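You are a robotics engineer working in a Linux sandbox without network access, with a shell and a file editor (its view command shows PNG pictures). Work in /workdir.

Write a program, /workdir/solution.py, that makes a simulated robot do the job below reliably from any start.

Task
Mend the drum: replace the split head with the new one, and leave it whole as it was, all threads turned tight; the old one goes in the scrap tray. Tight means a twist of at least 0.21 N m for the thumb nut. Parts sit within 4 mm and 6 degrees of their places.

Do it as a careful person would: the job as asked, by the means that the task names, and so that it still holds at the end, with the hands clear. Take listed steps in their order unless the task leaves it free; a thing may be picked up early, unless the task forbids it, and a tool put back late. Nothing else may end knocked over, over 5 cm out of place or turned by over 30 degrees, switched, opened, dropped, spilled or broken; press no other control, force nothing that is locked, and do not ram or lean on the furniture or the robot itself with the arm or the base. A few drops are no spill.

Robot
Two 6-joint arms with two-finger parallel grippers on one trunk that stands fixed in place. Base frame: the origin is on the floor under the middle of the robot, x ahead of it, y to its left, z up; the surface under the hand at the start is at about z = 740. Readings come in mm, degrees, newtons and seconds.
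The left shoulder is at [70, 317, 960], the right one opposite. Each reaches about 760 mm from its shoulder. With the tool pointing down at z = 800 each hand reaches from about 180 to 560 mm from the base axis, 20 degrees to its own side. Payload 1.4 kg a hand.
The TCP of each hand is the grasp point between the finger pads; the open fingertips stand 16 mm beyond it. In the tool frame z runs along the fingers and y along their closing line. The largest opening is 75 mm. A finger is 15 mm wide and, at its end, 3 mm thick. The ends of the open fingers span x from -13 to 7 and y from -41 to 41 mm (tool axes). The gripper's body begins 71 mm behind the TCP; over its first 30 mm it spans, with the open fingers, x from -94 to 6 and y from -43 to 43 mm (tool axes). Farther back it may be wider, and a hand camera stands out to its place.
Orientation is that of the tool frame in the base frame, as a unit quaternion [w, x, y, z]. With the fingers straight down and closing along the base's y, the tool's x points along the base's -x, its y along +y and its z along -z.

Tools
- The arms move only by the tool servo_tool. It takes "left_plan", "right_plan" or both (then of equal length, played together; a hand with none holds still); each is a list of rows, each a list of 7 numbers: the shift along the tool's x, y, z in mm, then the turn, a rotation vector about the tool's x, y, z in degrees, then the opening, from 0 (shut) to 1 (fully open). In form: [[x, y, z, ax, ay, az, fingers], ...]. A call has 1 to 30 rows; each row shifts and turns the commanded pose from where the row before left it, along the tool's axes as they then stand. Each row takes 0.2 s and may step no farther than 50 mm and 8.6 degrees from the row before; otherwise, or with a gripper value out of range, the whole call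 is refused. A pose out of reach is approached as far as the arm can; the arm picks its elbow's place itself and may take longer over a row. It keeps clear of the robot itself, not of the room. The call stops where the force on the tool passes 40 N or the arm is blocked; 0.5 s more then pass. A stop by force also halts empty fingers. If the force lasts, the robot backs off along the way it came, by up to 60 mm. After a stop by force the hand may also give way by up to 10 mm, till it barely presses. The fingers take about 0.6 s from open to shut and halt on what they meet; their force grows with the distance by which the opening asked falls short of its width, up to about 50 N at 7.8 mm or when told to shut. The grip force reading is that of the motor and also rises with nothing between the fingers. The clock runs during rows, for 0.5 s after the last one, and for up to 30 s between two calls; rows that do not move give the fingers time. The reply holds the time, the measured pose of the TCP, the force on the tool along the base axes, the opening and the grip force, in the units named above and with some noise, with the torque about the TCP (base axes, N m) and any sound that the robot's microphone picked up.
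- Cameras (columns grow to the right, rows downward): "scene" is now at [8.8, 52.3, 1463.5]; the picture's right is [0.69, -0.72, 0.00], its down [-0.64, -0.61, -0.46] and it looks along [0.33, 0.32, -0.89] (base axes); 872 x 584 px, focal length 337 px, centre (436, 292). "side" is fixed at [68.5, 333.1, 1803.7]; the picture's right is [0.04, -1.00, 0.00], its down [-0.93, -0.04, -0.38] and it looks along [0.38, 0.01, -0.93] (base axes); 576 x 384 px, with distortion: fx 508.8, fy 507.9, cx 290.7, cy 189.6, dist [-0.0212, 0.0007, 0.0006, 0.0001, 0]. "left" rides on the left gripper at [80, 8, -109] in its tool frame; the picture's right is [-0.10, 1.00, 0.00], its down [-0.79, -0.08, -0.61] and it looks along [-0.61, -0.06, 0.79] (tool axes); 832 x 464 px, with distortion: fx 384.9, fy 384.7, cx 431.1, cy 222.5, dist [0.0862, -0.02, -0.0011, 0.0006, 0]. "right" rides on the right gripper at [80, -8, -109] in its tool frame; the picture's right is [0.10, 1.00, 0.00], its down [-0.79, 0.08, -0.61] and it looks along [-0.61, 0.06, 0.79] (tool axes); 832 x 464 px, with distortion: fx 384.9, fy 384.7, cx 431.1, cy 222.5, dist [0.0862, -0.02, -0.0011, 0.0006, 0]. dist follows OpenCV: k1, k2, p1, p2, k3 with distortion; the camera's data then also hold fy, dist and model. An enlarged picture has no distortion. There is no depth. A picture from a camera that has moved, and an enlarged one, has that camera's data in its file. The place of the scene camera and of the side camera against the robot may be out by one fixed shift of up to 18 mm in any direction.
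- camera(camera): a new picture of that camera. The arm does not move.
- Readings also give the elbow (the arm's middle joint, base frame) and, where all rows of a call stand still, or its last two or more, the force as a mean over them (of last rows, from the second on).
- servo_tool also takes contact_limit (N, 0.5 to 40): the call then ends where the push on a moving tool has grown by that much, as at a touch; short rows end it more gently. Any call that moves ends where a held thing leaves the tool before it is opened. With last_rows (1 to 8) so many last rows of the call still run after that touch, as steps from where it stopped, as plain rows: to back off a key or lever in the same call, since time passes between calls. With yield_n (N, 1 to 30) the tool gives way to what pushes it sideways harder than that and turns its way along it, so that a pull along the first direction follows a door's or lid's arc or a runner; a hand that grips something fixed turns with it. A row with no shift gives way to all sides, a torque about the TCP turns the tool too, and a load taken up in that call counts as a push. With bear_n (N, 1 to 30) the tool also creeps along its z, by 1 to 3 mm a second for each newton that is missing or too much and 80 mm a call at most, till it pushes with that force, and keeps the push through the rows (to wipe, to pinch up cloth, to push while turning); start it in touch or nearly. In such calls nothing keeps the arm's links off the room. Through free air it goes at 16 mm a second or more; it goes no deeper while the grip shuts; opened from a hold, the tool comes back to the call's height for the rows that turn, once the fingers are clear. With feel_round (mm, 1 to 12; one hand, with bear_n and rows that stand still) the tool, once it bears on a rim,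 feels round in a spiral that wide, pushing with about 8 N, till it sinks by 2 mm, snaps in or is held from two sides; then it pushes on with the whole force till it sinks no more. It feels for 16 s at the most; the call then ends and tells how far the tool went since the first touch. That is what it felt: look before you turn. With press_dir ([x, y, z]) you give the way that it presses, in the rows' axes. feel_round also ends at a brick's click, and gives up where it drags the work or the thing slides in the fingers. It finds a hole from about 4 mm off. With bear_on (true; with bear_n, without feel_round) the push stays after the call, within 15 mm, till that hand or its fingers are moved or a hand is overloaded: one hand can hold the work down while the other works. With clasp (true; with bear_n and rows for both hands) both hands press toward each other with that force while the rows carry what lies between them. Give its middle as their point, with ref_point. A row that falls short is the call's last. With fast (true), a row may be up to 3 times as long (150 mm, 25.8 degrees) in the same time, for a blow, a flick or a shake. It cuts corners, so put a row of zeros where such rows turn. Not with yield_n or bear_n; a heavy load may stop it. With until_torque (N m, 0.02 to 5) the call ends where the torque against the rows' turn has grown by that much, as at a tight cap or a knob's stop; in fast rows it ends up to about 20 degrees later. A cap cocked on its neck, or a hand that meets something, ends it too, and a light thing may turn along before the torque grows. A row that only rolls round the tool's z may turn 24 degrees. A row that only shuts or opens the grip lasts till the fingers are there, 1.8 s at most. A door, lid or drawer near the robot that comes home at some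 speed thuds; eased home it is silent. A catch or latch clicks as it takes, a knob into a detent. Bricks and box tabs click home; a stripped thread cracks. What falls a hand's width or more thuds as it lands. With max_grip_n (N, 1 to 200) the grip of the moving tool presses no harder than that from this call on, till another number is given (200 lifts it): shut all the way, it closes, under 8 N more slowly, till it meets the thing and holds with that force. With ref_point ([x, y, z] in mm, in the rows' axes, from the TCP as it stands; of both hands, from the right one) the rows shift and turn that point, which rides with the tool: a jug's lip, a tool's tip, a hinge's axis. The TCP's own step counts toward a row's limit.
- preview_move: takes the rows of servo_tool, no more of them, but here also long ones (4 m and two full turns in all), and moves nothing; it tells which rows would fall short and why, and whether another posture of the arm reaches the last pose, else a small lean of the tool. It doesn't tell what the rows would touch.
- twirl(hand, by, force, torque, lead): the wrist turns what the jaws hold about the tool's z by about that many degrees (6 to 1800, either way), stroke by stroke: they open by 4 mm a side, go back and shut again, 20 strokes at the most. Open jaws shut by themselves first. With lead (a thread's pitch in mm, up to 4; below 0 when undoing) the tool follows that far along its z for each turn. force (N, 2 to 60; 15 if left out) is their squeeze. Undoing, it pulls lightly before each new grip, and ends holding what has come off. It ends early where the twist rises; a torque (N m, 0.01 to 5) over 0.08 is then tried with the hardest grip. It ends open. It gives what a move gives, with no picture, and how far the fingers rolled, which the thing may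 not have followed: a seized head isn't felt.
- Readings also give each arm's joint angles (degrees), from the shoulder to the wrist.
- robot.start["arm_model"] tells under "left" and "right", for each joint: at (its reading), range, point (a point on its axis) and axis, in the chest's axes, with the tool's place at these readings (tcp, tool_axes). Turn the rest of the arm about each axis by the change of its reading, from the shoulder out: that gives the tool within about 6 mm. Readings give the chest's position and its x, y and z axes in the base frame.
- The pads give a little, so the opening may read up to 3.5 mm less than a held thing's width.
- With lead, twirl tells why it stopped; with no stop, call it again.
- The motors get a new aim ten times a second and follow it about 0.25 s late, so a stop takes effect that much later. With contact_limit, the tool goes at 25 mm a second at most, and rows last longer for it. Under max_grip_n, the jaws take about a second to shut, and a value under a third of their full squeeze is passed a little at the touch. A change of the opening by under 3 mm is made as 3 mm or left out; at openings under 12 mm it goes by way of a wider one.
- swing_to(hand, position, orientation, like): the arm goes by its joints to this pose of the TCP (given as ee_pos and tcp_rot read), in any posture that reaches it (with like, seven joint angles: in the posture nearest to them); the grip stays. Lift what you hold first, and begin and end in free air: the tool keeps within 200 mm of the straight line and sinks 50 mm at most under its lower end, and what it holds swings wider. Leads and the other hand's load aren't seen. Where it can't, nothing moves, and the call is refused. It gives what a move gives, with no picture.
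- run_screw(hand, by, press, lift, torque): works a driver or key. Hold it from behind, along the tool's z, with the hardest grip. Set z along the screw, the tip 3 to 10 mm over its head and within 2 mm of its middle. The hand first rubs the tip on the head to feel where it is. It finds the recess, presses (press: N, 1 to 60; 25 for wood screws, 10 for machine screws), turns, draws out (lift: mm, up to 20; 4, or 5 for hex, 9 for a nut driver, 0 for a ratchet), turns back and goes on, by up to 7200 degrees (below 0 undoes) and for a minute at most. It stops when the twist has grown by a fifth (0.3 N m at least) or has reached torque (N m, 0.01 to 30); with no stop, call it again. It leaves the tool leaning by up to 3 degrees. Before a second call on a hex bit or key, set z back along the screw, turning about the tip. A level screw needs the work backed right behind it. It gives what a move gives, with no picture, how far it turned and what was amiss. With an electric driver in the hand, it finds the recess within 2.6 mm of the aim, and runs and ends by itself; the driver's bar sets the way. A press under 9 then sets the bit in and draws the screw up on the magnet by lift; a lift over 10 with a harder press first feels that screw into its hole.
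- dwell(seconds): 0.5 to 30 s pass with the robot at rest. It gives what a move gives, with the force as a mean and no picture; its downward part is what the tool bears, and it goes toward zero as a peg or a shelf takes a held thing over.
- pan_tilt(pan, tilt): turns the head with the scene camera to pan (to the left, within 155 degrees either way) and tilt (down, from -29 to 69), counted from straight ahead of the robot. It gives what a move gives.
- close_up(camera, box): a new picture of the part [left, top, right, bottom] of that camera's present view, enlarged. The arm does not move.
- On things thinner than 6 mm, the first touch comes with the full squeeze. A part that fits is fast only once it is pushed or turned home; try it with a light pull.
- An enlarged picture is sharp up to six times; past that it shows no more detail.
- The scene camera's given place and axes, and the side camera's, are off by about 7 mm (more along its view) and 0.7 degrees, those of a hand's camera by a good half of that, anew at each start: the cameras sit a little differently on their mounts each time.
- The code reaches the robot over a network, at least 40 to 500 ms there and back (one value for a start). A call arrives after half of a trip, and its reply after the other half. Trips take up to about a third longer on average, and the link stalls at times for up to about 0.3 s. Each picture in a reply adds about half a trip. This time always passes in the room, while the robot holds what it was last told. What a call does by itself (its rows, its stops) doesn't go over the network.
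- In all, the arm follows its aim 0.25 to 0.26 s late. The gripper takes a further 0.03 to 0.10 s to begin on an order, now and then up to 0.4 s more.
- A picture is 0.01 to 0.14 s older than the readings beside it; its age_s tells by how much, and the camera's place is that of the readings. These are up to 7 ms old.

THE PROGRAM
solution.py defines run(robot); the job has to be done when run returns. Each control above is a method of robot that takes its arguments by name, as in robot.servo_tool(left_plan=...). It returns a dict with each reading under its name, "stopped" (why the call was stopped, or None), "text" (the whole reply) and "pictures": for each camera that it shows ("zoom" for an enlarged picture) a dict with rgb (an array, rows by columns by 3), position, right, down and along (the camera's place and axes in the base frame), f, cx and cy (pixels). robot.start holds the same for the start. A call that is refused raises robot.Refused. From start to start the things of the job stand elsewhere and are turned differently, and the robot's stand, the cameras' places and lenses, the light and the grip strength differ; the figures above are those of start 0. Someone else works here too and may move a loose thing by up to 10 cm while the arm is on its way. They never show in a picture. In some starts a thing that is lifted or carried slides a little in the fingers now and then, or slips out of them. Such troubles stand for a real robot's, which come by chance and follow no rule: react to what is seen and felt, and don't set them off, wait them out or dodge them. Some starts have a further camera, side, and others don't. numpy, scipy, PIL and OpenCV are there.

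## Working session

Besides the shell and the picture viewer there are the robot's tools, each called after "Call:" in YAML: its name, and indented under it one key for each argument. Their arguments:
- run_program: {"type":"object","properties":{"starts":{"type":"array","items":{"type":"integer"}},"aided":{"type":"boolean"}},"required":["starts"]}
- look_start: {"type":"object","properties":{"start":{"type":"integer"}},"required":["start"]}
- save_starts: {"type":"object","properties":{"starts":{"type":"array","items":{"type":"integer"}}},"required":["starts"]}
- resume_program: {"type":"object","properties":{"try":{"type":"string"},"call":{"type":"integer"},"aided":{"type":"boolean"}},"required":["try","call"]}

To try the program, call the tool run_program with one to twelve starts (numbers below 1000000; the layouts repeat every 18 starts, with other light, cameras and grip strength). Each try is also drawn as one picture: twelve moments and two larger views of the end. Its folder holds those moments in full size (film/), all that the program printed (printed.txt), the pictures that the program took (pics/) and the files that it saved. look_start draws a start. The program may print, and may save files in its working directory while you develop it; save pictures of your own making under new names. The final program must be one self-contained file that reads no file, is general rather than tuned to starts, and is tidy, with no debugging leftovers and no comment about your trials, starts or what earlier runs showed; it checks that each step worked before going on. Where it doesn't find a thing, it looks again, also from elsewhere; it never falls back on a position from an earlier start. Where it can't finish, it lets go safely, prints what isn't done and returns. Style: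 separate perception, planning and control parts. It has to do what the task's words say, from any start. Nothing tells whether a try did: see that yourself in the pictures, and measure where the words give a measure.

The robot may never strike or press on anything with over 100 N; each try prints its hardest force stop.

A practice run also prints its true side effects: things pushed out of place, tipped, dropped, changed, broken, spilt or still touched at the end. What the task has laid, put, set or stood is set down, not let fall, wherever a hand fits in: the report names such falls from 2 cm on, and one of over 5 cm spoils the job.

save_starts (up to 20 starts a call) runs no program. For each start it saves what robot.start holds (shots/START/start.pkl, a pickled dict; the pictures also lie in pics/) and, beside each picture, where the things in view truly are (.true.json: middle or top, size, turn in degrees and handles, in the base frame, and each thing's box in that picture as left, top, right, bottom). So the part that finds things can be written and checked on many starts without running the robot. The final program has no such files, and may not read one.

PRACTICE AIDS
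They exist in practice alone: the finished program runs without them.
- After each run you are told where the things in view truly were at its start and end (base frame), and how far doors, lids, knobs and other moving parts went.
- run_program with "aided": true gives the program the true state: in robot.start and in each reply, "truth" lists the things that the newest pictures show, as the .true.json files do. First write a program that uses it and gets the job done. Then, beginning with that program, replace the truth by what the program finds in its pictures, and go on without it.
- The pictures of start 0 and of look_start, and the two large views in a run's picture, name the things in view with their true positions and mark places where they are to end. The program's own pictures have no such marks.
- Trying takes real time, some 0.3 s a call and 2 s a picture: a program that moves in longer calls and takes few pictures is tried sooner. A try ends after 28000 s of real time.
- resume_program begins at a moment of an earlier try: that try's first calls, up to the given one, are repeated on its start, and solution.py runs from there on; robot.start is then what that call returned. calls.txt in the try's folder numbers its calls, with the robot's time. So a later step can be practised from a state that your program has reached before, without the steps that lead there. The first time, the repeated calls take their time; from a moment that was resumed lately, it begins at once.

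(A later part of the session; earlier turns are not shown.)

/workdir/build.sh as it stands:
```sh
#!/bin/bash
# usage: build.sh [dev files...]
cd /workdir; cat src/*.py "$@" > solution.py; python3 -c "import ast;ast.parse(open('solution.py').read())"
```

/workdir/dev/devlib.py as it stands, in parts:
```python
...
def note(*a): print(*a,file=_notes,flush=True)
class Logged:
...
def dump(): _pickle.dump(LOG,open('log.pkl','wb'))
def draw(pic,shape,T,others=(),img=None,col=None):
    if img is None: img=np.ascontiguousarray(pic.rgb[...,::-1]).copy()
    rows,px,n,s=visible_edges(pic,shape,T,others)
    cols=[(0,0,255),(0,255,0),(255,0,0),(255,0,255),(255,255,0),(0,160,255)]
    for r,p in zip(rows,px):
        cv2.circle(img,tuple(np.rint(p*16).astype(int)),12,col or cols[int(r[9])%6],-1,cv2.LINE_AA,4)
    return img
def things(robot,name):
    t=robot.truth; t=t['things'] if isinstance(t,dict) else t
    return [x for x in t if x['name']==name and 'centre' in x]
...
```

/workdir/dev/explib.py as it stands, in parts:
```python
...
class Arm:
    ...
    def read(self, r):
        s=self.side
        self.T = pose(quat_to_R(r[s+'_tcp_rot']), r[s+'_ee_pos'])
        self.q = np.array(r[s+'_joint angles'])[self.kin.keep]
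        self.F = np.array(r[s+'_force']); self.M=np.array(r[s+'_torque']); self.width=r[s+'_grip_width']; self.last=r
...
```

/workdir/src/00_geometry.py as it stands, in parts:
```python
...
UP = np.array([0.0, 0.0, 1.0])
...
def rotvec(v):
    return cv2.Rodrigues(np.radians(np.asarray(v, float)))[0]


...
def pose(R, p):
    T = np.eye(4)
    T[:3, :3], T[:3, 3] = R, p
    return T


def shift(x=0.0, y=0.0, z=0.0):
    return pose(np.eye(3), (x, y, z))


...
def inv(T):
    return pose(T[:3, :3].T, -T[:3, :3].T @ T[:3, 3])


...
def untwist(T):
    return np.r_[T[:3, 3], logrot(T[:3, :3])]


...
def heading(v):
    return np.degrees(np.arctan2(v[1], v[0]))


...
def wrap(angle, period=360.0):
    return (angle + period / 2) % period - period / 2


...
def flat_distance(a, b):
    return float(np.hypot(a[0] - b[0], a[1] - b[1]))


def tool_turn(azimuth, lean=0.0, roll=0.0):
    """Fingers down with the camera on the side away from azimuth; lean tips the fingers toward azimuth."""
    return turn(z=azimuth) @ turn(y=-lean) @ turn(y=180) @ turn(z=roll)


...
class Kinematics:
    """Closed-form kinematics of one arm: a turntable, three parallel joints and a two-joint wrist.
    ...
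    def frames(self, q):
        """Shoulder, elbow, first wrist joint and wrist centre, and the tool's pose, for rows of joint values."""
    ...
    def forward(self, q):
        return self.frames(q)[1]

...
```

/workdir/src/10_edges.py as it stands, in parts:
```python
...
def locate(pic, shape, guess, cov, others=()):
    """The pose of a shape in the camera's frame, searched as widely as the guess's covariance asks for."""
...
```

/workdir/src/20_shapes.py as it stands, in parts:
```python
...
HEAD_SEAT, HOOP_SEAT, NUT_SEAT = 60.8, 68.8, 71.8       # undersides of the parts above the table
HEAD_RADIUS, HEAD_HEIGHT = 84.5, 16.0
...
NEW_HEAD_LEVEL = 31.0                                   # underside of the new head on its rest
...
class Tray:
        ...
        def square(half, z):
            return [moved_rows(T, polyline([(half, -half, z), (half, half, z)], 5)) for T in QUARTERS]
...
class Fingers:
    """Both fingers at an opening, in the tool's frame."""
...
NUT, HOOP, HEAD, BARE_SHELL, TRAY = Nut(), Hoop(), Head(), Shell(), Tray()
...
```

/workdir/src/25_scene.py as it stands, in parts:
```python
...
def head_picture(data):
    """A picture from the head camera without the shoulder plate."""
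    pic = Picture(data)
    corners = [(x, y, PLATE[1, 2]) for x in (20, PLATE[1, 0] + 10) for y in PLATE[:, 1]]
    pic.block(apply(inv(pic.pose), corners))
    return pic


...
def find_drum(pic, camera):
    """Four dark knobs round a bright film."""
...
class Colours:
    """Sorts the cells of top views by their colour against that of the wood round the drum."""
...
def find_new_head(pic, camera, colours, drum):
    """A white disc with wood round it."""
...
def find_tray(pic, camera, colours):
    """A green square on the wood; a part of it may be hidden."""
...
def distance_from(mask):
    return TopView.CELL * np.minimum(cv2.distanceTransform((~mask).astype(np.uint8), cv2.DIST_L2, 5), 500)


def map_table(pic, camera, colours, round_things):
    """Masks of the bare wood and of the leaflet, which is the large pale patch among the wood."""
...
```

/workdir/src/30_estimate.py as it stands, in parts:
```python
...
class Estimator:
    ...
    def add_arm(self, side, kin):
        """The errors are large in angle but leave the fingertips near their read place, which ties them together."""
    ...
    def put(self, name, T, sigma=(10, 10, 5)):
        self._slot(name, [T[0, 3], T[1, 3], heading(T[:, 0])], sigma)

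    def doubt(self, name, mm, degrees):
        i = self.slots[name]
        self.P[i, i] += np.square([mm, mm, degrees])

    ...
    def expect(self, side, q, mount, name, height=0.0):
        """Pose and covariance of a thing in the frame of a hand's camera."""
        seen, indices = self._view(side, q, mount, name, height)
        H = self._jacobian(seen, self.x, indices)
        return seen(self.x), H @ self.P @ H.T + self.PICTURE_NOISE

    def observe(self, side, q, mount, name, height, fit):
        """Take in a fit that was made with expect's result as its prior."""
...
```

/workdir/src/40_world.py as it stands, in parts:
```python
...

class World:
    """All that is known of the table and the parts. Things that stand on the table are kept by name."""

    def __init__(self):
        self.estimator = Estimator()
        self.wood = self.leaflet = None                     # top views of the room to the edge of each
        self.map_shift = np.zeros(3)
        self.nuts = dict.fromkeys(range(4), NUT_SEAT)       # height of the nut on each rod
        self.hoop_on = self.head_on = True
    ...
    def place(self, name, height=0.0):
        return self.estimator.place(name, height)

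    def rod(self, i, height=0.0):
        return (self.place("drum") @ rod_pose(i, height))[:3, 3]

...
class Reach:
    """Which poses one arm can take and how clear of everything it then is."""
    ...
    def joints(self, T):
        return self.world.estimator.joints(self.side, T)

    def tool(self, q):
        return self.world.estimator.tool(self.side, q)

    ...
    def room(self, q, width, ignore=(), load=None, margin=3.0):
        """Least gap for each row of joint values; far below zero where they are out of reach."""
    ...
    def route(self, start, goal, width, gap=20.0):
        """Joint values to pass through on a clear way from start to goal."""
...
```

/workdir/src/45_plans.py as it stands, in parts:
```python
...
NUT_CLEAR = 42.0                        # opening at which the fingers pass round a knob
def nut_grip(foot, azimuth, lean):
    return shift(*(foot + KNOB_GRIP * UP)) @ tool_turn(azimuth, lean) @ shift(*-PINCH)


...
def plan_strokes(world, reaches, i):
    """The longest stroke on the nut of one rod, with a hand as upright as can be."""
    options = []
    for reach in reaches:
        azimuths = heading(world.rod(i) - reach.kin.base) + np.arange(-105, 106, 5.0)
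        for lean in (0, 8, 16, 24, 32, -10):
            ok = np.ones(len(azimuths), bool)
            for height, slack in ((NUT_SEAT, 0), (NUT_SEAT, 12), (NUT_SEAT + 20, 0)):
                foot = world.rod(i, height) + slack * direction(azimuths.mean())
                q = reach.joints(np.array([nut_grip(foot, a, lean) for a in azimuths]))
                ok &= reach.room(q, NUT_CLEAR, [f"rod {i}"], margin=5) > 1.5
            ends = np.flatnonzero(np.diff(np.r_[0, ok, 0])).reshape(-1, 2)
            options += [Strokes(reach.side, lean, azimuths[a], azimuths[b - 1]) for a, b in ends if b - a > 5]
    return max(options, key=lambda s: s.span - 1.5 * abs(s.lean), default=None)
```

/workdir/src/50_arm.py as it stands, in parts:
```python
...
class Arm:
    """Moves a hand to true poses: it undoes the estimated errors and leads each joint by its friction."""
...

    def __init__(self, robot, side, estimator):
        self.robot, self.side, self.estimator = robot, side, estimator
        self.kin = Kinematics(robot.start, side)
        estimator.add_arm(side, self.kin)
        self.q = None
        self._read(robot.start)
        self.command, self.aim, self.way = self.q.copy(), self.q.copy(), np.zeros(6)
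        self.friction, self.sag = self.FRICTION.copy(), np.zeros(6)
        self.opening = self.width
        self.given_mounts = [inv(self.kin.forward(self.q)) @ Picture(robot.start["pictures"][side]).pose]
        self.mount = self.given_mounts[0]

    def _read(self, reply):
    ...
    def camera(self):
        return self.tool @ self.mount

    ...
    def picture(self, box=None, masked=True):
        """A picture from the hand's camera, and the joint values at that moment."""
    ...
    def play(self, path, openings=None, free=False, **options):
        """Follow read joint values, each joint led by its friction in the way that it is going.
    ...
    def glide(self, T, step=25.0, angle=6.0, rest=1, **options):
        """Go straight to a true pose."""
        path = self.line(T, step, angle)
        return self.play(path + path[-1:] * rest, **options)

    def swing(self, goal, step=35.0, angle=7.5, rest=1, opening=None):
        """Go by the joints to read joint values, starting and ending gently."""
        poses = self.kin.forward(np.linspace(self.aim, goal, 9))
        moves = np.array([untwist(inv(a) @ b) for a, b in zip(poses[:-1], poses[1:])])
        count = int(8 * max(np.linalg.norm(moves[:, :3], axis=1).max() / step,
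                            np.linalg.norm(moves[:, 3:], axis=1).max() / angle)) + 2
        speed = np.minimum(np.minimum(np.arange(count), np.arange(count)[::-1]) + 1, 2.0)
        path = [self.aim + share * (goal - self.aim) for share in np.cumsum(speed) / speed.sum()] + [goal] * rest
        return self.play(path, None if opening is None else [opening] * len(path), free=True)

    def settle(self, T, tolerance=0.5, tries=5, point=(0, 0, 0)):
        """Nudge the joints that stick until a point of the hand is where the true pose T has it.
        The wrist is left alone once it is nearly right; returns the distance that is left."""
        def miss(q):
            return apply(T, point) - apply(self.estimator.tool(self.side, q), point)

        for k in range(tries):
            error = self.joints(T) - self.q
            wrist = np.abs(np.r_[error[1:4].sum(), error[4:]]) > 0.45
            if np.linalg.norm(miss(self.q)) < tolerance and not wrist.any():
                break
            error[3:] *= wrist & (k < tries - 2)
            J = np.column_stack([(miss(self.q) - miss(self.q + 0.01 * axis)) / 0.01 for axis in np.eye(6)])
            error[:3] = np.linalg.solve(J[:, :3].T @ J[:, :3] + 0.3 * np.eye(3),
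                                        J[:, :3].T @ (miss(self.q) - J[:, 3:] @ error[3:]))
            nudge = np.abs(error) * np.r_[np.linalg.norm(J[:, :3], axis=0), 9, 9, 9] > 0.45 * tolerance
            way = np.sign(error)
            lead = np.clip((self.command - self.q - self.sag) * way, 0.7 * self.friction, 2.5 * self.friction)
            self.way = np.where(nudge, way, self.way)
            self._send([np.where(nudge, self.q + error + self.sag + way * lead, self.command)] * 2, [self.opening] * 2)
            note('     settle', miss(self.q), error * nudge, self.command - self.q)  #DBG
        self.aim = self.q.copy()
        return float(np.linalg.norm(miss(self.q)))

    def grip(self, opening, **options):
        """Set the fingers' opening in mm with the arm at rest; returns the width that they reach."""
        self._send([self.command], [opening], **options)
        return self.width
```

```bash
cd /workdir && python3 - <<'EOF'
s=open('src/45_plans.py').read()
s=s.replace("for lean in (0, 8, 16, 24, 32, -10):","for lean in (0, 8, 16, 24, 30, 36, -10):")
s+='''

def view_pose(mount, target, azimuth, lean, distance, off_axis=28.0, roll=0.0):
    """A tool pose whose camera has the target in the free part of its picture, beyond the fingertips."""
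    R = tool_turn(azimuth, lean, roll)[:3, :3]
    sight = rotvec((0, -off_axis, 0)) @ UP
    return pose(R, target - R @ (mount[:3, 3] + distance * sight))
'''
open('src/45_plans.py','w').write(s)
s=open('src/40_world.py').read()
s=s.replace('''class World:''','''PARKED = np.array([75.0, -17, 15, 72, 0, 0])            # of the left arm; the right one is its mirror image


class World:''')
open('src/40_world.py','w').write(s)

s=open('src/50_arm.py').read()
a=s.index("    def settle("); b=s.index("    def grip(")
s=s[:a]+s[b:]
s=s.replace('''    def __init__(self, robot, side, estimator):
        self.robot, self.side, self.estimator = robot, side, estimator
        self.kin = Kinematics(robot.start, side)
        estimator.add_arm(side, self.kin)
''','''    def __init__(self, robot, side, world):
        self.robot, self.side, self.estimator = robot, side, world.estimator
        self.kin = Kinematics(robot.start, side)
        self.estimator.add_arm(side, self.kin)
        self.reach = Reach(world, side, self.kin)
''')
a=s.index("    def swing("); b=s.index("    def grip(")
s=s[:a]+'''    def travel(self, goal, opening=None, step=35.0, angle=7.5, rest=2):
        """Go by the joints, on a clear way, to read joint values; each leg starts and ends gently."""
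        opening = self.opening if opening is None else opening
        path = [self.aim]
        for stop in self.reach.route(self.aim, goal, max(self.width, opening)):
            poses = self.kin.forward(np.linspace(path[-1], stop, 9))
            moves = np.array([untwist(inv(a) @ b) for a, b in zip(poses[:-1], poses[1:])])
            count = int(8 * max(np.linalg.norm(moves[:, :3], axis=1).max() / step,
                                np.linalg.norm(moves[:, 3:], axis=1).max() / angle)) + 2
            speed = np.minimum(np.minimum(np.arange(count), np.arange(count)[::-1]) + 1, 2.0)
            path += list(path[-1] + np.outer(np.cumsum(speed) / speed.sum(), stop - path[-1]))
        path = path[1:] + [goal] * rest
        return self.play(path, [opening] * len(path), free=True)

'''+s[b:]
open('src/50_arm.py','w').write(s)
EOF
cat > src/60_eyes.py <<'EOF'


# ======================================================================================
# Looking: the head's and the hands' cameras keep the world up to date
# ======================================================================================

class Unfinished(Exception):
    """The job cannot go on; the text says why."""


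class Crew:
    """Both arms and the cameras. One arm works at a time while the other is parked at its side."""

    def __init__(self, robot):
        self.robot, self.world = robot, World()
        self.arms = {side: Arm(robot, side, self.world) for side in ("left", "right")}
        self.calibrated = set()
        self.pan = robot.start["head pan, tilt"][0]

    @property
    def reaches(self):
        return [arm.reach for arm in self.arms.values()]

    def park(self, arm):
        goal = PARKED * [1 if arm.side == "left" else -1, 1, 1, 1, 1, 1]
        if np.abs(arm.aim - goal).max() > 3:
            if "drum" not in self.world.estimator.slots:
                arm.travel(np.r_[arm.aim[0], goal[1:]], rest=0)
            arm.travel(goal, rest=0)
        points = np.array([arm.kin.base, *arm.kin.frames(arm.q)[0], arm.tool[:3, 3]])
        balls = np.vstack([np.linspace(a, b, 4) for a, b in zip(points[1:3], points[2:4])] + [points[[0, 4, 5]]])
        for other in self.arms.values():
            if other is not arm:
                other.reach.other_arm = np.column_stack([balls, np.full(len(balls), 65)])

    def take_arm(self, side):
        """Make one arm the working one."""
        self.park(self.arms["right" if side == "left" else "left"])
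        arm = self.arms[side]
        if side not in self.calibrated:
            self.calibrate(arm)
        return arm

    def overviews(self):
        """Pictures of the table from above, from one place after another."""
        for arm in self.arms.values():
            self.park(arm)
        for pan, tilt in ((0, 60), (25, 52), (-25, 52), (55, 45), (-55, 45)):
            self.robot.pan_tilt(pan=self.pan + pan, tilt=tilt)
            pic = head_picture(self.robot.camera(camera="scene")["pictures"]["scene"])
            yield pic
            if pan == 0 and "side" in self.robot.start["pictures"]:
                yield head_picture(self.robot.camera(camera="side")["pictures"]["side"])

    def survey(self):
        """Find the drum, the new head, the tray, the leaflet and the bare wood."""
        world = self.world
        for pic in self.overviews():
            drum = find_drum(pic, pic.pose)
            if drum is None:
                continue
            colours = Colours(pic, pic.pose, drum)
            head, tray = find_new_head(pic, pic.pose, colours, drum), find_tray(pic, pic.pose, colours)
            if head is not None and tray is not None:
                break
        else:
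            raise Unfinished("the drum, the new head and the tray were not all found")
        wood, leaflet = map_table(pic, pic.pose, colours, [(drum, 95), (head, 47)])
        world.wood, world.leaflet = distance_from(~wood), distance_from(leaflet)
        world.surveyed = drum[:3, 3]
        for name, T in (("drum", drum), ("new head", head), ("tray", tray)):
            world.estimator.put(name, T, (12, 12, 1.5))
        world.standing["new head"] = (HEAD_RADIUS, NEW_HEAD_LEVEL + HEAD_HEIGHT)

    def look(self, arm, name, shape, level=0.0, doubts=((0, 0),), least=0.3, box=None, others=()):
        """Measure a thing with a hand's camera, allowing for ever larger moves (mm, degrees) until it is found."""
        estimator = self.world.estimator
        pic = arm.picture(box)
        for mm, degrees in doubts:
            before = estimator.P.copy()
            estimator.doubt(name, mm, degrees)
            guess, cov = estimator.expect(arm.side, arm.q, arm.mount, name, level)
            fit = locate(pic, shape, guess, cov, others)
            seen(self, arm, name, pic, shape, guess, cov, fit, others, mm)  #DBG
            if fit.support > least and fit.surprise < 40:
                estimator.observe(arm.side, arm.q, arm.mount, name, level, fit)
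                return fit
            estimator.P = before
        return None

    def calibrate(self, arm):
        """Learn where the camera sits against the fingers, and the arm's errors from views round the drum."""
        world, views = self.world, 0
        for turned, lean, distance, roll in ((0, 10, 330, 0), (45, 15, 270, 0), (80, 5, 300, 10), (0, 35, 250, 0),
                                             (-45, 15, 270, 0), (-80, 5, 300, -10), (-10, 0, 250, 0)):
            middle = world.place("drum", 80)[:3, 3]
            q = arm.joints(view_pose(arm.mount, middle, heading(middle - arm.kin.base) + turned, lean, distance, roll=roll))
            if arm.reach.room(q, Arm.FULL_WIDTH) < 25:
                continue
            arm.travel(q, Arm.FULL_WIDTH)
            if views == 0:
                fit = locate(arm.picture(masked=False), Fingers(arm.width), inv(arm.given_mounts[0]),
                             np.diag(np.square([4, 4, 4, 0.3, 0.3, 0.3])))
                note('fingers', fit.support, untwist(inv(arm.given_mounts[0]) @ inv(fit.T)))  #DBG
                arm.mount = inv(fit.T)
            views += self.look(arm, "drum", world.drum(), doubts=((0, 0), (10, 3), (50, 15))) is not None
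        if views < 3:
            raise Unfinished(f"the {arm.side} hand's camera does not find the drum")
        if not self.calibrated:
            world.map_shift = (world.place("drum")[:3, 3] - world.surveyed) * [1, 1, 0]
            for name in ("new head", "tray"):
                world.estimator.put(name, shift(*world.map_shift) @ world.place(name), (8, 8, 1.5))
        self.calibrated.add(arm.side)
        note('errors', world.estimator.x[world.estimator.slots[arm.side]][:18], 'drum', world.place("drum")[:2, 3])  #DBG
EOF
cat > src/70_nuts.py <<'EOF'


# ======================================================================================
# The job: thumb nuts
# ======================================================================================

class NutWork:
    """Turns the thumb nut of one rod in strokes about its own axis."""

    FIRM = 24.0         # opening asked of fingers that hold the knob

    def __init__(self, crew, i):
        self.crew, self.world, self.i = crew, crew.world, i
        self.strokes = plan_strokes(self.world, crew.reaches, i)
        if self.strokes is None:
            raise Unfinished("a thumb nut is out of reach")
        self.arm = crew.take_arm(self.strokes.side)
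        self.strokes = plan_strokes(self.world, [self.arm.reach], i) or self.strokes
        self.azimuth = self.strokes.middle
        self.bias = {}
        note('NUT', i, self.strokes.__dict__)  #DBG

    def grip_pose(self, azimuth, rise=0.0):
        return nut_grip(self.world.rod(self.i, self.world.nuts[self.i] + rise), azimuth, self.strokes.lean)

    def look(self):
        return self.crew.look(self.arm, "drum", self.world.drum(), doubts=((1.5, 0.7), (6, 5), (40, 15)))

    def approach(self, azimuth):
        self.azimuth = azimuth
        self.arm.travel(self.arm.joints(self.grip_pose(azimuth, 20)), NUT_CLEAR + 10)
        self.look()
        self.arm.glide(self.grip_pose(azimuth), step=8, free=True)

    def arc(self, azimuth, step, offset=np.eye(4), rise=0.0):
        """Read joint values that carry the hand round the nut, starting and ending gently."""
        count = int(abs(azimuth - self.azimuth) / step) + 2
        speed = np.minimum(np.minimum(np.arange(count), np.arange(count)[::-1]) + 1, 2.0)
        shares = np.cumsum(speed) / speed.sum()
        return list(self.arm.joints(np.array([self.grip_pose(self.azimuth + s * (azimuth - self.azimuth), s * rise) @ offset
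                                              for s in shares])))

    def swing_back(self, azimuth):
        """Take the open fingers round the knob to where the next stroke begins."""
        bias = self.bias.get(azimuth, np.zeros(3))
        path = self.arc(azimuth, 24, shift(*bias))
        self.arm.play(path + path[-1:], [NUT_CLEAR] * (len(path) + 1), fast=True)
        self.azimuth = azimuth
        miss = (inv(self.grip_pose(azimuth)) @ self.arm.tool)[:3, 3]
        self.bias[azimuth] = np.clip(bias - 0.5 * miss, -4, 4)
        note('   back miss', miss, 'bias', bias)  #DBG

    def stroke(self, azimuth, step=24.0, press=0.0, release=True, **options):
        """Close on the knob and turn it to an azimuth; returns the degrees that the fingers turned."""
        arm, start = self.arm, self.arm.tool
        miss = np.clip((inv(self.grip_pose(self.azimuth)) @ start)[:3, 3], -3, 3) * [1, 0, 1]
        path = self.arc(azimuth, step, shift(*miss), (azimuth - self.azimuth) / 360 - press)
        if arm.opening > self.FIRM:
            arm.grip(self.FIRM)
        arm.play(path + path[-1:], fast=step > 8.5, **options)
        asked = azimuth - self.azimuth
        turned = asked + wrap(heading(arm.tool[:, 1]) - heading(start[:, 1]) - asked)
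        self.azimuth += turned
        self.world.nuts[self.i] = max(self.world.nuts[self.i] + turned / 360, NUT_SEAT)
        note('   stroke %.1f' % turned, 'end miss', (inv(self.grip_pose(self.azimuth) @ shift(*miss)) @ arm.tool)[:3, 3], 'w', arm.width, 'M', arm.torque, 'F', arm.force)  #DBG
        if release:
            arm.grip(NUT_CLEAR)
        return turned
EOF
cat > dev/lib3.py <<'EOF'
def truth_of(robot,name,near=None):
    t=robot.truth
    if t is None: return None
    ts=things(robot,name)
    if not ts: return None
    x=min(ts,key=lambda n:flat_distance(n['centre'],near)) if near is not None else ts[0]
    return x['centre'],x['yaw'],x['tilt']
def seen(crew,arm,name,pic,shape,guess,cov,fit,others,mm):
    W=crew.world; P=W.place(name)
    tn={'drum':'small drum shell','hoop':'drum hoop','tray':'scrap tray','old head':'split head'}.get(name,'thumb nut' if name.startswith('nut') else name)
    note(' look',name,mm,'#',Logged.count,'sup %.2f n %d sur %.1f'%(fit.support,fit.count,fit.surprise),'d',untwist(inv(guess)@fit.T).round(1),'est',P[:2,3].round(1),'%.1f'%heading(P[:,0]),'true',truth_of(crew.robot,tn,P[:3,3]))
    cv2.imwrite(f'o{Logged.count:04d}.jpg',draw(pic,shape,fit.T,others),[1,70])
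class _P(_pickle.Pickler):
    def persistent_id(self,o):
        if isinstance(o,Logged): return 'robot'
        if isinstance(o,type) and globals().get(o.__name__) is o and o.__module__==Crew.__module__: return 'C:'+o.__name__
        if any(o is v for v in (NUT,HOOP,HEAD,TRAY)): return 'G:'+[k for k in ('NUT','HOOP','HEAD','TRAY') if globals()[k] is o][0]
    def reducer_override(self,o):
        if type(o).__module__==Crew.__module__ and not isinstance(o,type): return (object.__new__,(type(o),),o.__dict__)
        return NotImplemented
def checkpoint(name,*objs):
    import copyreg
    class P(_P):
        def reducer_override(self,o):
            if type(o).__module__==Crew.__module__ and not isinstance(o,type): return (copyreg._reconstructor,(type(o),object,None),{k:({a:b for a,b in v.items() if a!='pictures'} if k=='reply' else v) for k,v in o.__dict__.items()})
            return NotImplemented
    with open(f'ck_{name}.pkl','wb') as f: P(f).dump((Logged.count,objs))
    note('CHECKPOINT',name,Logged.count)
def restore(robot,path):
    class U(_pickle.Unpickler):
        def persistent_load(self,i): return robot if i=='robot' else globals()[i[2:]]
    n,objs=U(open(path,'rb')).load(); robot.n=Logged.count=n
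    return objs
def run(robot):
    robot=Logged(robot)
    try: main(robot)
    except BaseException:
        import traceback; note(traceback.format_exc()); raise
    finally: dump(); note('real',_time.time()-robot.t0)
EOF
cat > dev/e10.py <<'EOF'
def main(robot):
    crew=Crew(robot); W=crew.world
    crew.survey(); robot.close_up(camera='scene',box=[286,150,586,350])
    i=min(range(4),key=lambda i:W.rod(i)[0])
    n=NutWork(crew,i); s=n.strokes; arm=n.arm
    def tr(tag):
        robot.camera(camera=arm.side); note(tag,'Mz',arm.torque[2],'lead',(arm.command-arm.q).round(2),truth_of(robot,'thumb nut',W.rod(i)),truth_of(robot,'small drum shell'),truth_of(robot,'drum hoop'))
    n.approach(s.middle); tr('start')
    checkpoint('at',crew,n)
    n.stroke(s.middle+45,4,release=False); tr('loosened')
    n.stroke(s.middle+90,8,release=False); tr('loosened')
    n.stroke(s.middle-60,4,release=False,until_torque=0.15); tr('until .15')
    for k in range(2):
        r=robot.servo_tool(**{arm.side+'_plan':[[0,0,0,0,0,0,24/75]]*3}); arm._read(r); note('zero rows',arm.q,arm.torque)
    n.stroke(n.azimuth-40,4,release=False,until_torque=0.10); tr('until .10')
    for k in range(12):
        n.stroke(n.azimuth-5,3,release=False); tr('step')
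        if 'crack' in arm.reply['text']: break
    arm.grip(NUT_CLEAR); n.look(); tr('open')
EOF
./build.sh dev/devlib.py dev/lib3.py dev/e10.py && echo ok
```

```text
ok
```

Call:
run_program:
  starts: [1,2,29]
  aided: true

```text
start 1: the program ran to its end; ended at 75 s after 56 calls; force stops 0; side effects: none; picture: runs/016_start1/film.png
truly, at the start (base frame, mm): new head middle [609.0, 120.0, 779.0], turned -131.0 degrees; drum hoop middle [417.0, 7.0, 821.0], turned -135.0 degrees; thumb nut middle [417.0, -92.0, 831.0], turned -135.0 degrees; thumb nut middle [516.0, 7.0, 831.0], turned -135.0 degrees; thumb nut middle [417.0, 106.0, 831.0], turned -135.0 degrees; thumb nut middle [318.0, 7.0, 831.0], turned -135.0 degrees; split head middle [417.0, 7.0, 809.0], turned -135.0 degrees; scrap tray top [258.0, -286.0, 744.0], turned -137.0 degrees; small drum shell middle [417.0, 7.0, 783.0], turned -135.0 degrees; scrap tray middle [258.0, -286.0, 755.0], turned -137.0 degrees
truly, at the end (base frame, mm): new head middle [609.0, 120.0, 779.0], turned -131.0 degrees; drum hoop middle [417.0, 8.0, 821.0], turned -136.0 degrees; thumb nut middle [416.0, -91.0, 831.0], turned -136.0 degrees; thumb nut middle [516.0, 6.0, 831.0], turned -136.0 degrees; thumb nut middle [419.0, 107.0, 831.0], turned -136.0 degrees; thumb nut middle [318.0, 9.0, 831.0], turned -136.0 degrees; split head middle [417.0, 8.0, 809.0], turned -136.0 degrees; scrap tray top [258.0, -286.0, 744.0], turned -137.0 degrees; small drum shell middle [417.0, 8.0, 783.0], turned -136.0 degrees; scrap tray middle [258.0, -286.0, 755.0], turned -137.0 degrees; head rest middle [609.0, 120.0, 762.0], turned -131.0 degrees

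start 2: the program ran to its end; ended at 69 s after 58 calls; force stops 0; side effects: none; picture: runs/016_start2/film.png
truly, at the start (base frame, mm): new head middle [409.0, 398.0, 779.0], turned -10.0 degrees; drum hoop middle [488.0, 64.0, 821.0], turned -45.0 degrees; thumb nut middle [587.0, 64.0, 831.0], turned -45.0 degrees; thumb nut middle [488.0, 163.0, 831.0], turned -45.0 degrees; thumb nut middle [389.0, 64.0, 831.0], turned -45.0 degrees; thumb nut middle [488.0, -35.0, 831.0], turned -45.0 degrees; split head middle [488.0, 64.0, 809.0], turned -45.0 degrees; scrap tray top [739.0, -88.0, 744.0], turned -42.0 degrees; small drum shell middle [488.0, 64.0, 783.0], turned -45.0 degrees; head rest middle [409.0, 398.0, 762.0], turned -10.0 degrees
truly, at the end (base frame, mm): new head middle [409.0, 398.0, 779.0], turned -10.0 degrees; drum hoop middle [488.0, 64.0, 821.0], turned -45.0 degrees; thumb nut middle [587.0, 64.0, 831.0], turned -45.0 degrees; thumb nut middle [487.0, 163.0, 831.0], turned -45.0 degrees; thumb nut middle [389.0, 63.0, 831.0], turned -36.0 degrees; thumb nut middle [488.0, -35.0, 831.0], turned -45.0 degrees; split head middle [488.0, 64.0, 809.0], turned -45.0 degrees; scrap tray top [739.0, -88.0, 744.0], turned -42.0 degrees; small drum shell middle [488.0, 64.0, 783.0], turned -45.0 degrees; scrap tray middle [739.0, -88.0, 755.0], turned -42.0 degrees; harmonica middle [-201.0, -739.0, 860.0], turned 125.0 degrees

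start 29: the program crashed; ended at 24 s after 15 calls; force stops 0; side effects: none; picture: runs/016_start29/film.png
truly, at the start (base frame, mm): new head middle [694.0, 165.0, 779.0], turned -107.0 degrees; drum hoop middle [417.0, 7.0, 821.0], turned -135.0 degrees; thumb nut middle [417.0, -92.0, 831.0], turned -135.0 degrees; thumb nut middle [516.0, 7.0, 831.0], turned -135.0 degrees; thumb nut middle [417.0, 106.0, 831.0], turned -135.0 degrees; thumb nut middle [318.0, 7.0, 831.0], turned -135.0 degrees; split head middle [417.0, 7.0, 809.0], turned -135.0 degrees; scrap tray top [313.0, -302.0, 744.0], turned -128.0 degrees; scrap tray middle [313.0, -302.0, 755.0], turned -128.0 degrees; small drum shell middle [417.0, 7.0, 783.0], turned -135.0 degrees; leaflet middle [753.0, -226.0, 873.0], turned -139.0 degrees
truly, at the end (base frame, mm): new head middle [694.0, 165.0, 779.0], turned -107.0 degrees; drum hoop middle [417.0, 7.0, 821.0], turned -135.0 degrees; thumb nut middle [417.0, -92.0, 831.0], turned -135.0 degrees; thumb nut middle [516.0, 7.0, 831.0], turned -135.0 degrees; thumb nut middle [417.0, 106.0, 831.0], turned -135.0 degrees; thumb nut middle [318.0, 7.0, 831.0], turned -135.0 degrees; split head middle [417.0, 7.0, 809.0], turned -135.0 degrees; scrap tray top [313.0, -302.0, 744.0], turned -128.0 degrees; scrap tray middle [313.0, -302.0, 755.0], turned -128.0 degrees
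Traceback (most recent call last):
  File "solution.py", line 1449, in run
    try: main(robot)
         ~~~~^^^^^^^
  File "solution.py", line 1455, in main
    crew.survey(); robot.close_up(camera='scene',box=[286,150,586,350])
    ~~~~~~~~~~~^^
  File "solution.py", line 1259, in survey
    raise Unfinished("the drum, the new head and the tray were not all found")
<run_path>.Unfinished: the drum, the new head and the tray were not all found
```

```bash
cd /workdir && cat runs/016_start29/notes.txt | cut -c1-150 | head -24; cat runs/016_start1/notes.txt | sed 's/  */ /g' | cut -c1-210
```

```text
   route 1 0
   route 1 0
   route 1 0
   route 1 0
drum 0.5294188353843398 [np.float32(0.31983125), np.float32(0.31156963), np.float32(0.22847341)]
head 0.0 []
tray 0.6786444051084888 [np.float32(0.49978822)]
drum 0.0 []
drum 0.49873448529602726 [np.float32(0.3461487), np.float32(0.26984406), np.float32(0.23723404)]
head 0.0 []
tray 0.6132891372686969 [np.float32(0.57295007)]
drum 0.5363659672505748 [np.float32(0.3732881)]
head 0.0 []
tray 0.6731884521745347 [np.float32(0.46992436)]
drum 0.5259959180133361 [np.float32(0.7002695), np.float32(0.32946613), np.float32(0.30306828)]
head 0.0 []
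tray 0.0 [np.float32(0.2501059)]
drum 0.09793762823760897 [np.float32(0.29442826)]
Traceback (most recent call last):
  File "solution.py", line 1449, in run
    try: main(robot)
         ~~~~^^^^^^^
  File "solution.py", line 1455, in main
    crew.survey(); robot.close_up(camera='scene',box=[286,150,586,350])
drum 0.5000155642926493 [np.float32(0.32553756), np.float32(0.28239676)]
head 0.5498893067685764 [np.float32(1.0), np.float32(0.6377433), np.float32(0.5538403)]
tray 0.6072893128907544 [np.float32(0.78820485)]
 route 1 0
fingers 0.8944497708461786 [ 0.19 2.32 -4.8 0.54 0.02 -0.14]
 look drum 0 # 10 sup 0.65 n 999 sur 3.0 d [ 2.6 -23.4 -2.3 -0.5 1.4 -2.9] est [406.4 23. ] 0.2 true ([417.0, 7.0, 783.0], -135.0, 0)
 route 1 0
 look drum 0 # 12 sup 0.63 n 955 sur 0.3 d [ 0.7 0.2 0.8 0.1 -0.1 0. ] est [416.6 11.5] -0.1 true ([417.0, 7.0, 783.0], -135.0, 0)
 route 1 0
 look drum 0 # 14 sup 0.63 n 943 sur 2.9 d [ 2.3 0.4 1. -0.4 -0.1 0.2] est [417.4 10.1] -0.1 true ([417.0, 7.0, 783.0], -135.0, 0)
errors [-0.1 -0.31 -0.41 0.21 1.57 -1.72 -2.53 1.93 -0.65 0.19 0.14 -0.04 -0.12 -0.29 1.01 -0.17 -0.3 -0.77] drum [418.49 9.53]
NUT 2 {'side': 'left', 'lean': 0, 'lo': np.float64(-153.2202425303774), 'hi': np.float64(56.779757469622616), 'middle': np.float64(-48.22024253037739), 'span': np.float64(210.0)}
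 route 1 0
 look drum 1.5 # 16 sup 0.55 n 841 sur 1.4 d [-1.5 -0.6 0.2 0. 0.1 -0.1] est [418.5 9.5] 0.0 true ([417.0, 7.0, 783.0], -135.0, 0)
start Mz 0.0 lead [-0.06 0.74 -0.02 -0.02 -0.35 0.36] ([318.0, 7.0, 831.0], -135.0, 0) ([417.0, 7.0, 783.0], -135.0, 0) ([417.0, 7.0, 821.0], -135.0, 0)
CHECKPOINT at 18
 stroke 44.8 end miss [-0.64 0.83 0.18] w 28.0 M [ 0. 0.03 -0.05] F [ 0.6 -1.6 -1.9]
loosened Mz -0.05 lead [ 0.16 -0.62 0.35 -0.13 -0.36 -0.7 ] ([318.0, 7.0, 831.0], -91.0, 0) ([417.0, 7.0, 783.0], -135.0, 0) ([417.0, 7.0, 821.0], -135.0, 0)
 stroke 45.4 end miss [-0.68 0.05 0.26] w 28.0 M [ 0.04 -0.05 -0.06] F [ 2.1 -2.4 1.2]
loosened Mz -0.06 lead [ 0.2 -0.65 0.36 -0.16 -0.36 -0.31] ([318.0, 7.0, 831.0], -45.0, 0) ([417.0, 7.0, 783.0], -135.0, 0) ([417.0, 7.0, 821.0], -135.0, 0)
 # 24 servo_tool stopped in row 21 (left hand): the torque grew by the amount asked; the commanded pose is now the measured one ['stopped in row 21 (left hand): the torque grew by the amount asked; the commande
 stroke -76.6 end miss [ 1.78 -0. -0.25] w 28.0 M [ 0.1 -0.02 -0.15] F [ 0. -0.5 -0.8]
until .15 Mz -0.15 lead [ 0.09 -0. -0.07 0.05 0.01 0.07] ([318.0, 7.0, 831.0], -121.0, 0) ([417.0, 7.0, 783.0], -135.0, 0) ([417.0, 7.0, 821.0], -135.0, 0)
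zero rows [-46.74 40.52 -10.98 61.43 -2.08 -9.52] [ 0.07 -0.02 -0.09]
zero rows [-46.74 40.52 -10.98 61.43 -2.08 -9.52] [ 0.06 -0.06 -0.11]
 # 28 servo_tool stopped in row 3 (left hand): the torque grew by the amount asked; the commanded pose is now the measured one ['stopped in row 3 (left hand): the torque grew by the amount asked; the commanded 
 stroke -1.5 end miss [-0.05 0.09 0.06] w 28.0 M [-0.03 0.05 -0.17] F [-0.7 -0.1 0.5]
until .10 Mz -0.17 lead [ 0.09 -0. -0.07 0.05 0.01 0.07] ([318.0, 7.0, 831.0], -123.0, 0) ([417.0, 7.0, 783.0], -135.0, 0) ([417.0, 7.0, 821.0], -135.0, 0)
 stroke -2.3 end miss [-0.06 -0.37 0.05] w 28.0 M [0.15 0.05 0.29] F [-0.8 0.5 1.3]
step Mz 0.29 lead [-0.34 0.53 -0.42 -0.39 0.45 2.77] ([318.0, 7.0, 831.0], -125.0, 0) ([417.0, 7.0, 783.0], -135.0, 0) ([417.0, 7.0, 821.0], -135.0, 0)
 stroke -1.8 end miss [ 0.44 -0.32 -0.04] w 28.0 M [0.15 0.06 0.28] F [-1.7 2.9 0.6]
step Mz 0.28 lead [-0.34 0.58 -0.5 0.13 0.34 3.27] ([318.0, 7.0, 831.0], -126.0, 0) ([417.0, 7.0, 783.0], -135.0, 0) ([417.0, 7.0, 821.0], -135.0, 0)
 stroke -1.9 end miss [-0.33 -0.4 -0.25] w 28.0 M [0.21 0.03 0.26] F [ 2.8 -2.8 -0.1]
step Mz 0.26 lead [-0.32 -0.78 0.69 -0.47 0.29 3.26] ([318.0, 7.0, 831.0], -128.0, 0) ([417.0, 7.0, 783.0], -135.0, 0) ([417.0, 7.0, 821.0], -135.0, 0)
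 stroke -1.9 end miss [ 0.09 -0.32 0.26] w 28.0 M [ 0.05 -0.13 0.28] F [-2.4 1. -0.3]
step Mz 0.28 lead [-0.33 0.53 -0.47 0.22 0.29 3.25] ([318.0, 8.0, 831.0], -130.0, 0) ([417.0, 7.0, 783.0], -135.0, 0) ([417.0, 7.0, 821.0], -135.0, 0)
 stroke -2.0 end miss [-0.11 -0.31 0.06] w 28.0 M [ 0.16 -0.03 0.28] F [ 3.5 -3.1 3.1]
step Mz 0.28 lead [-0.31 0.46 0.66 -0.45 0.29 3.11] ([318.0, 8.0, 831.0], -131.0, 0) ([417.0, 7.0, 783.0], -135.0, 0) ([417.0, 7.0, 821.0], -135.0, 0)
 stroke -1.9 end miss [ 0.23 -0.53 0.26] w 28.0 M [ 0.1 -0.07 0.3 ] F [-0.4 -1.5 2.7]
step Mz 0.3 lead [-0.29 0.49 0.55 -0.39 0.29 3.19] ([318.0, 8.0, 831.0], -133.0, 0) ([417.0, 7.0, 783.0], -135.0, 0) ([417.0, 7.0, 821.0], -135.0, 0)
 stroke -2.0 end miss [-0.03 -0.45 -0.55] w 28.0 M [ 0.07 -0.04 0.33] F [ 3. -4.4 -0.3]
step Mz 0.33 lead [-0.24 -0.75 0.71 -0.53 0.14 3.19] ([318.0, 8.0, 831.0], -135.0, 0) ([417.0, 7.0, 783.0], -135.0, 0) ([417.0, 7.0, 821.0], -135.0, 0)
 stroke -1.3 end miss [ 0.44 -0.59 -0.02] w 27.8 M [ 0.01 -0.09 0.36] F [ 2.9 -3. -0.1]
step Mz 0.36 lead [-0.35 -0.77 0.6 0.08 0.3 3.8 ] ([318.0, 8.0, 831.0], -135.0, 0) ([417.0, 7.0, 783.0], -135.0, 0) ([417.0, 7.0, 821.0], -135.0, 0)
 stroke -1.3 end miss [-0.17 -0.46 -0.03] w 27.8 M [ 0.07 -0.01 0.46] F [ 3.9 -3.6 0.2]
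step Mz 0.46 lead [-0.3 -0.86 0.78 -0.5 0.15 3.85] ([318.0, 8.0, 831.0], -135.0, 0) ([417.0, 7.0, 783.0], -135.0, 0) ([417.0, 7.0, 821.0], -135.0, 0)
 stroke -1.2 end miss [ 0.56 -0.27 0.08] w 27.8 M [-0.04 0.01 0.44] F [ 0.6 0.1 -0.6]
step Mz 0.44 lead [-0.38 -0.69 0.46 0.23 0.26 3.86] ([318.0, 8.0, 831.0], -135.0, 0) ([417.0, 7.0, 783.0], -135.0, 0) ([417.0, 7.0, 821.0], -135.0, 0)
 stroke -1.0 end miss [-0.4 -0.52 -0.32] w 27.8 M [ 0.03 -0.06 0.43] F [ 3.1 -4. -0.5]
step Mz 0.43 lead [-0.39 -0.49 0.29 0.03 0.35 4.02] ([318.0, 8.0, 831.0], -135.0, 0) ([417.0, 7.0, 783.0], -135.0, 0) ([417.0, 7.0, 821.0], -135.0, 0)
 stroke -1.3 end miss [ 1.59 0.09 -0.03] w 27.8 M [-0.19 0.12 0.45] F [ 0.8 1.3 -4.4]
step Mz 0.45 lead [-0.38 -0.42 0.04 0.43 0.11 3.71] ([318.0, 9.0, 831.0], -136.0, 0) ([417.0, 8.0, 783.0], -136.0, 0) ([417.0, 8.0, 821.0], -136.0, 0)
 look drum 1.5 # 55 sup 0.51 n 727 sur 2.5 d [-0.5 0.2 0. 0. 0.1 -0.9] est [417.9 8.8] 0.1 true ([417.0, 8.0, 783.0], -136.0, 0)
open Mz 0.06 lead [-0.35 -0.54 0.17 0.29 0.1 1.41] ([318.0, 9.0, 831.0], -136.0, 0) ([417.0, 8.0, 783.0], -136.0, 0) ([417.0, 8.0, 821.0], -136.0, 0)
real 155.60470294952393
```

```bash
cd /workdir && grep -v route runs/016_start2/notes.txt | grep -v ' stroke' | sed 's/  */ /g; s/(\[488.0, 6[34].0, 821.0\].*//' | cut -c1-170 | tail -32
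```

```text
 look drum 0 # 10 sup 0.58 n 1013 sur 1.1 d [ 6. -19.3 1.6 -1.9 0.3 0.8] est [479.6 72.1] -0.2 true ([488.0, 64.0, 783.0], -45.0, 0)
 look drum 0 # 12 sup 0.61 n 959 sur 0.8 d [-1. -2.1 0.9 -0.5 0.3 0.1] est [484.6 64.8] -0.0 true ([488.0, 64.0, 783.0], -45.0, 0)
 look drum 0 # 14 sup 0.65 n 880 sur 6.6 d [ 2.9 1.2 1.5 -0.1 -0.1 0.1] est [484.5 64.2] -0.1 true ([488.0, 64.0, 783.0], -45.0, 0)
 look drum 0 # 16 sup 0.60 n 968 sur 4.5 d [-1.1 1.8 -0.4 -0.1 0.2 0.2] est [484.4 65. ] -0.3 true ([488.0, 64.0, 783.0], -45.0, 0)
errors [-0.35 -0.24 0.59 0.72 1.43 0.68 0.65 0.53 -0.59 0.52 -0.07 -0.03 -0.39 0.09 -1.9 0.16 -0.5 0.11] drum [483.77 65.55]
NUT 2 {'side': 'left', 'lean': 0, 'lo': np.float64(-140.74256681937803), 'hi': np.float64(69.25743318062197), 'middle': np.float64(-35.74256681937803), 'span': np.float64
 look drum 1.5 # 18 sup 0.60 n 827 sur 2.1 d [-1.5 -1.1 -0.4 -0. 0.2 -0.2] est [483.8 65.5] -0.3 true ([488.0, 64.0, 783.0], -45.0, 0)
start Mz 0.0 lead [-0.31 0.8 0.92 -0.92 0.64 -0.23] ([389.0, 64.0, 831.0], -45.0, 0) ([488.0, 64.0, 783.0], -45.0, 0) 
CHECKPOINT at 20
loosened Mz -0.08 lead [ 0.12 -0.63 0.85 -0.66 -0.2 -0.79] ([389.0, 63.0, 831.0], -1.0, 0) ([488.0, 64.0, 783.0], -45.0, 0) 
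loosened Mz -0.05 lead [ 0.21 -0.79 0.97 -0.76 -0.18 -0.53] ([389.0, 63.0, 831.0], 44.0, 0) ([488.0, 64.0, 783.0], -45.0, 0) 
 # 26 servo_tool stopped in row 11 (left hand): the torque grew by the amount asked; the commanded pose is now the measured one ['stopped in row 11 (left hand): the torqu
until .15 Mz -0.05 lead [ 0.05 0. 0.19 -0.18 0.11 0.01] ([389.0, 63.0, 831.0], 6.0, 0) ([488.0, 64.0, 783.0], -45.0, 0) 
zero rows [-30.81 40.07 -11.2 61.25 -2.76 -47.72] [-0.24 -0.21 -0.02]
zero rows [-30.81 40.07 -11.2 61.25 -2.76 -47.72] [-0.23 -0.16 -0.05]
 # 30 servo_tool stopped in row 3 (left hand): the torque grew by the amount asked; the commanded pose is now the measured one ['stopped in row 3 (left hand): the torque 
until .10 Mz -0.02 lead [ 0.05 0. 0.19 -0.18 0.11 0.01] ([389.0, 63.0, 831.0], 4.0, 0) ([488.0, 64.0, 783.0], -45.0, 0) 
step Mz 0.03 lead [-0.26 0.97 -0.99 0.47 0.55 1.69] ([389.0, 63.0, 831.0], 1.0, 0) ([488.0, 64.0, 783.0], -45.0, 0) 
step Mz 0.03 lead [-0.31 0.74 -0.57 0.41 0.46 1.4 ] ([389.0, 63.0, 831.0], -3.0, 0) ([488.0, 64.0, 783.0], -45.0, 0) 
step Mz 0.05 lead [-0.34 0.31 0.06 -0.2 0.62 1.27] ([389.0, 63.0, 831.0], -7.0, 0) ([488.0, 64.0, 783.0], -45.0, 0) 
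step Mz 0.08 lead [-0.32 0.28 0.14 -0.37 0.56 1.52] ([389.0, 63.0, 831.0], -11.0, 0) ([488.0, 64.0, 783.0], -45.0, 0) 
step Mz 0.09 lead [-0.35 0.34 0.03 -0.22 0.64 1.38] ([389.0, 63.0, 831.0], -15.0, 0) ([488.0, 64.0, 783.0], -45.0, 0) 
step Mz 0.04 lead [-0.38 0.43 -0.15 -0.08 0.63 1.79] ([389.0, 63.0, 831.0], -18.0, 0) ([488.0, 64.0, 783.0], -45.0, 0) 
step Mz 0.08 lead [-0.41 0.56 -0.33 0.17 0.66 1.77] ([389.0, 63.0, 831.0], -22.0, 0) ([488.0, 64.0, 783.0], -45.0, 0) 
step Mz 0.13 lead [-0.41 0.31 0.09 -0.2 0.65 1.74] ([389.0, 63.0, 831.0], -25.0, 0) ([488.0, 64.0, 783.0], -45.0, 0) 
step Mz 0.21 lead [-0.45 0.23 0.18 -0.37 0.74 2.04] ([389.0, 63.0, 831.0], -28.0, 0) ([488.0, 64.0, 783.0], -45.0, 0) 
step Mz 0.21 lead [-0.47 0.38 -0. -0.17 0.67 2.49] ([389.0, 63.0, 831.0], -31.0, 0) ([488.0, 64.0, 783.0], -45.0, 0) 
step Mz 0.24 lead [-0.51 0.26 0.13 -0.29 0.85 2.42] ([389.0, 63.0, 831.0], -33.0, 0) ([488.0, 64.0, 783.0], -45.0, 0) 
step Mz 0.27 lead [-0.43 0.25 0.23 -1.11 0.75 2.5 ] ([389.0, 63.0, 831.0], -36.0, 0) ([488.0, 64.0, 783.0], -45.0, 0) 
 look drum 1.5 # 57 sup 0.62 n 643 sur 0.5 d [-0.3 -1. 0.1 -0. 0. 0. ] est [482.9 64.7] -0.3 true ([488.0, 64.0, 783.0], -45.0, 0)
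open Mz 0.11 lead [-0.47 0.33 0.13 -1.01 0.78 1.26] ([389.0, 63.0, 831.0], -36.0, 0) ([488.0, 64.0, 783.0], -45.0, 0) 
real 137.8129391670227
```

```bash
cd /workdir && ls runs/016_start1/pics/*.png | head -8; ls runs/016_start29/pics/*.png | tail -7 | tr '\n' ' '; python3 - <<'EOF'
import cv2,glob
for k in (1,2):
    a=cv2.imread(sorted(glob.glob(f'runs/016_start{k}/pics/00[1-9]_scene.png'))[0]); b=cv2.imread(sorted(glob.glob(f'runs/016_start{k}/pics/*zoom*.png'))[0])
    print(a[150:350,286:586].mean((0,1)),b.mean((0,1)),b.shape)
EOF
```

```text
runs/016_start1/pics/000_left.png
runs/016_start1/pics/000_right.png
runs/016_start1/pics/000_scene.png
runs/016_start1/pics/000_side.png
runs/016_start1/pics/007_scene.png
runs/016_start1/pics/008_zoom.png
runs/016_start1/pics/011_left.png
runs/016_start1/pics/012_left.png
runs/016_start29/pics/000_side.png runs/016_start29/pics/007_scene.png runs/016_start29/pics/008_side.png runs/016_start29/pics/010_scene.png runs/016_start29/pics/012_scene.png runs/016_start29/pics/014_scene.png runs/016_start29/pics/016_scene.png [139.7211  180.61325 203.8818 ] [ 99.69013133 141.60958904 169.15314346] (584, 872, 3)
[124.24826667 163.71963333 177.97516667] [ 85.31943572 124.66514547 144.36731808] (584, 872, 3)
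```

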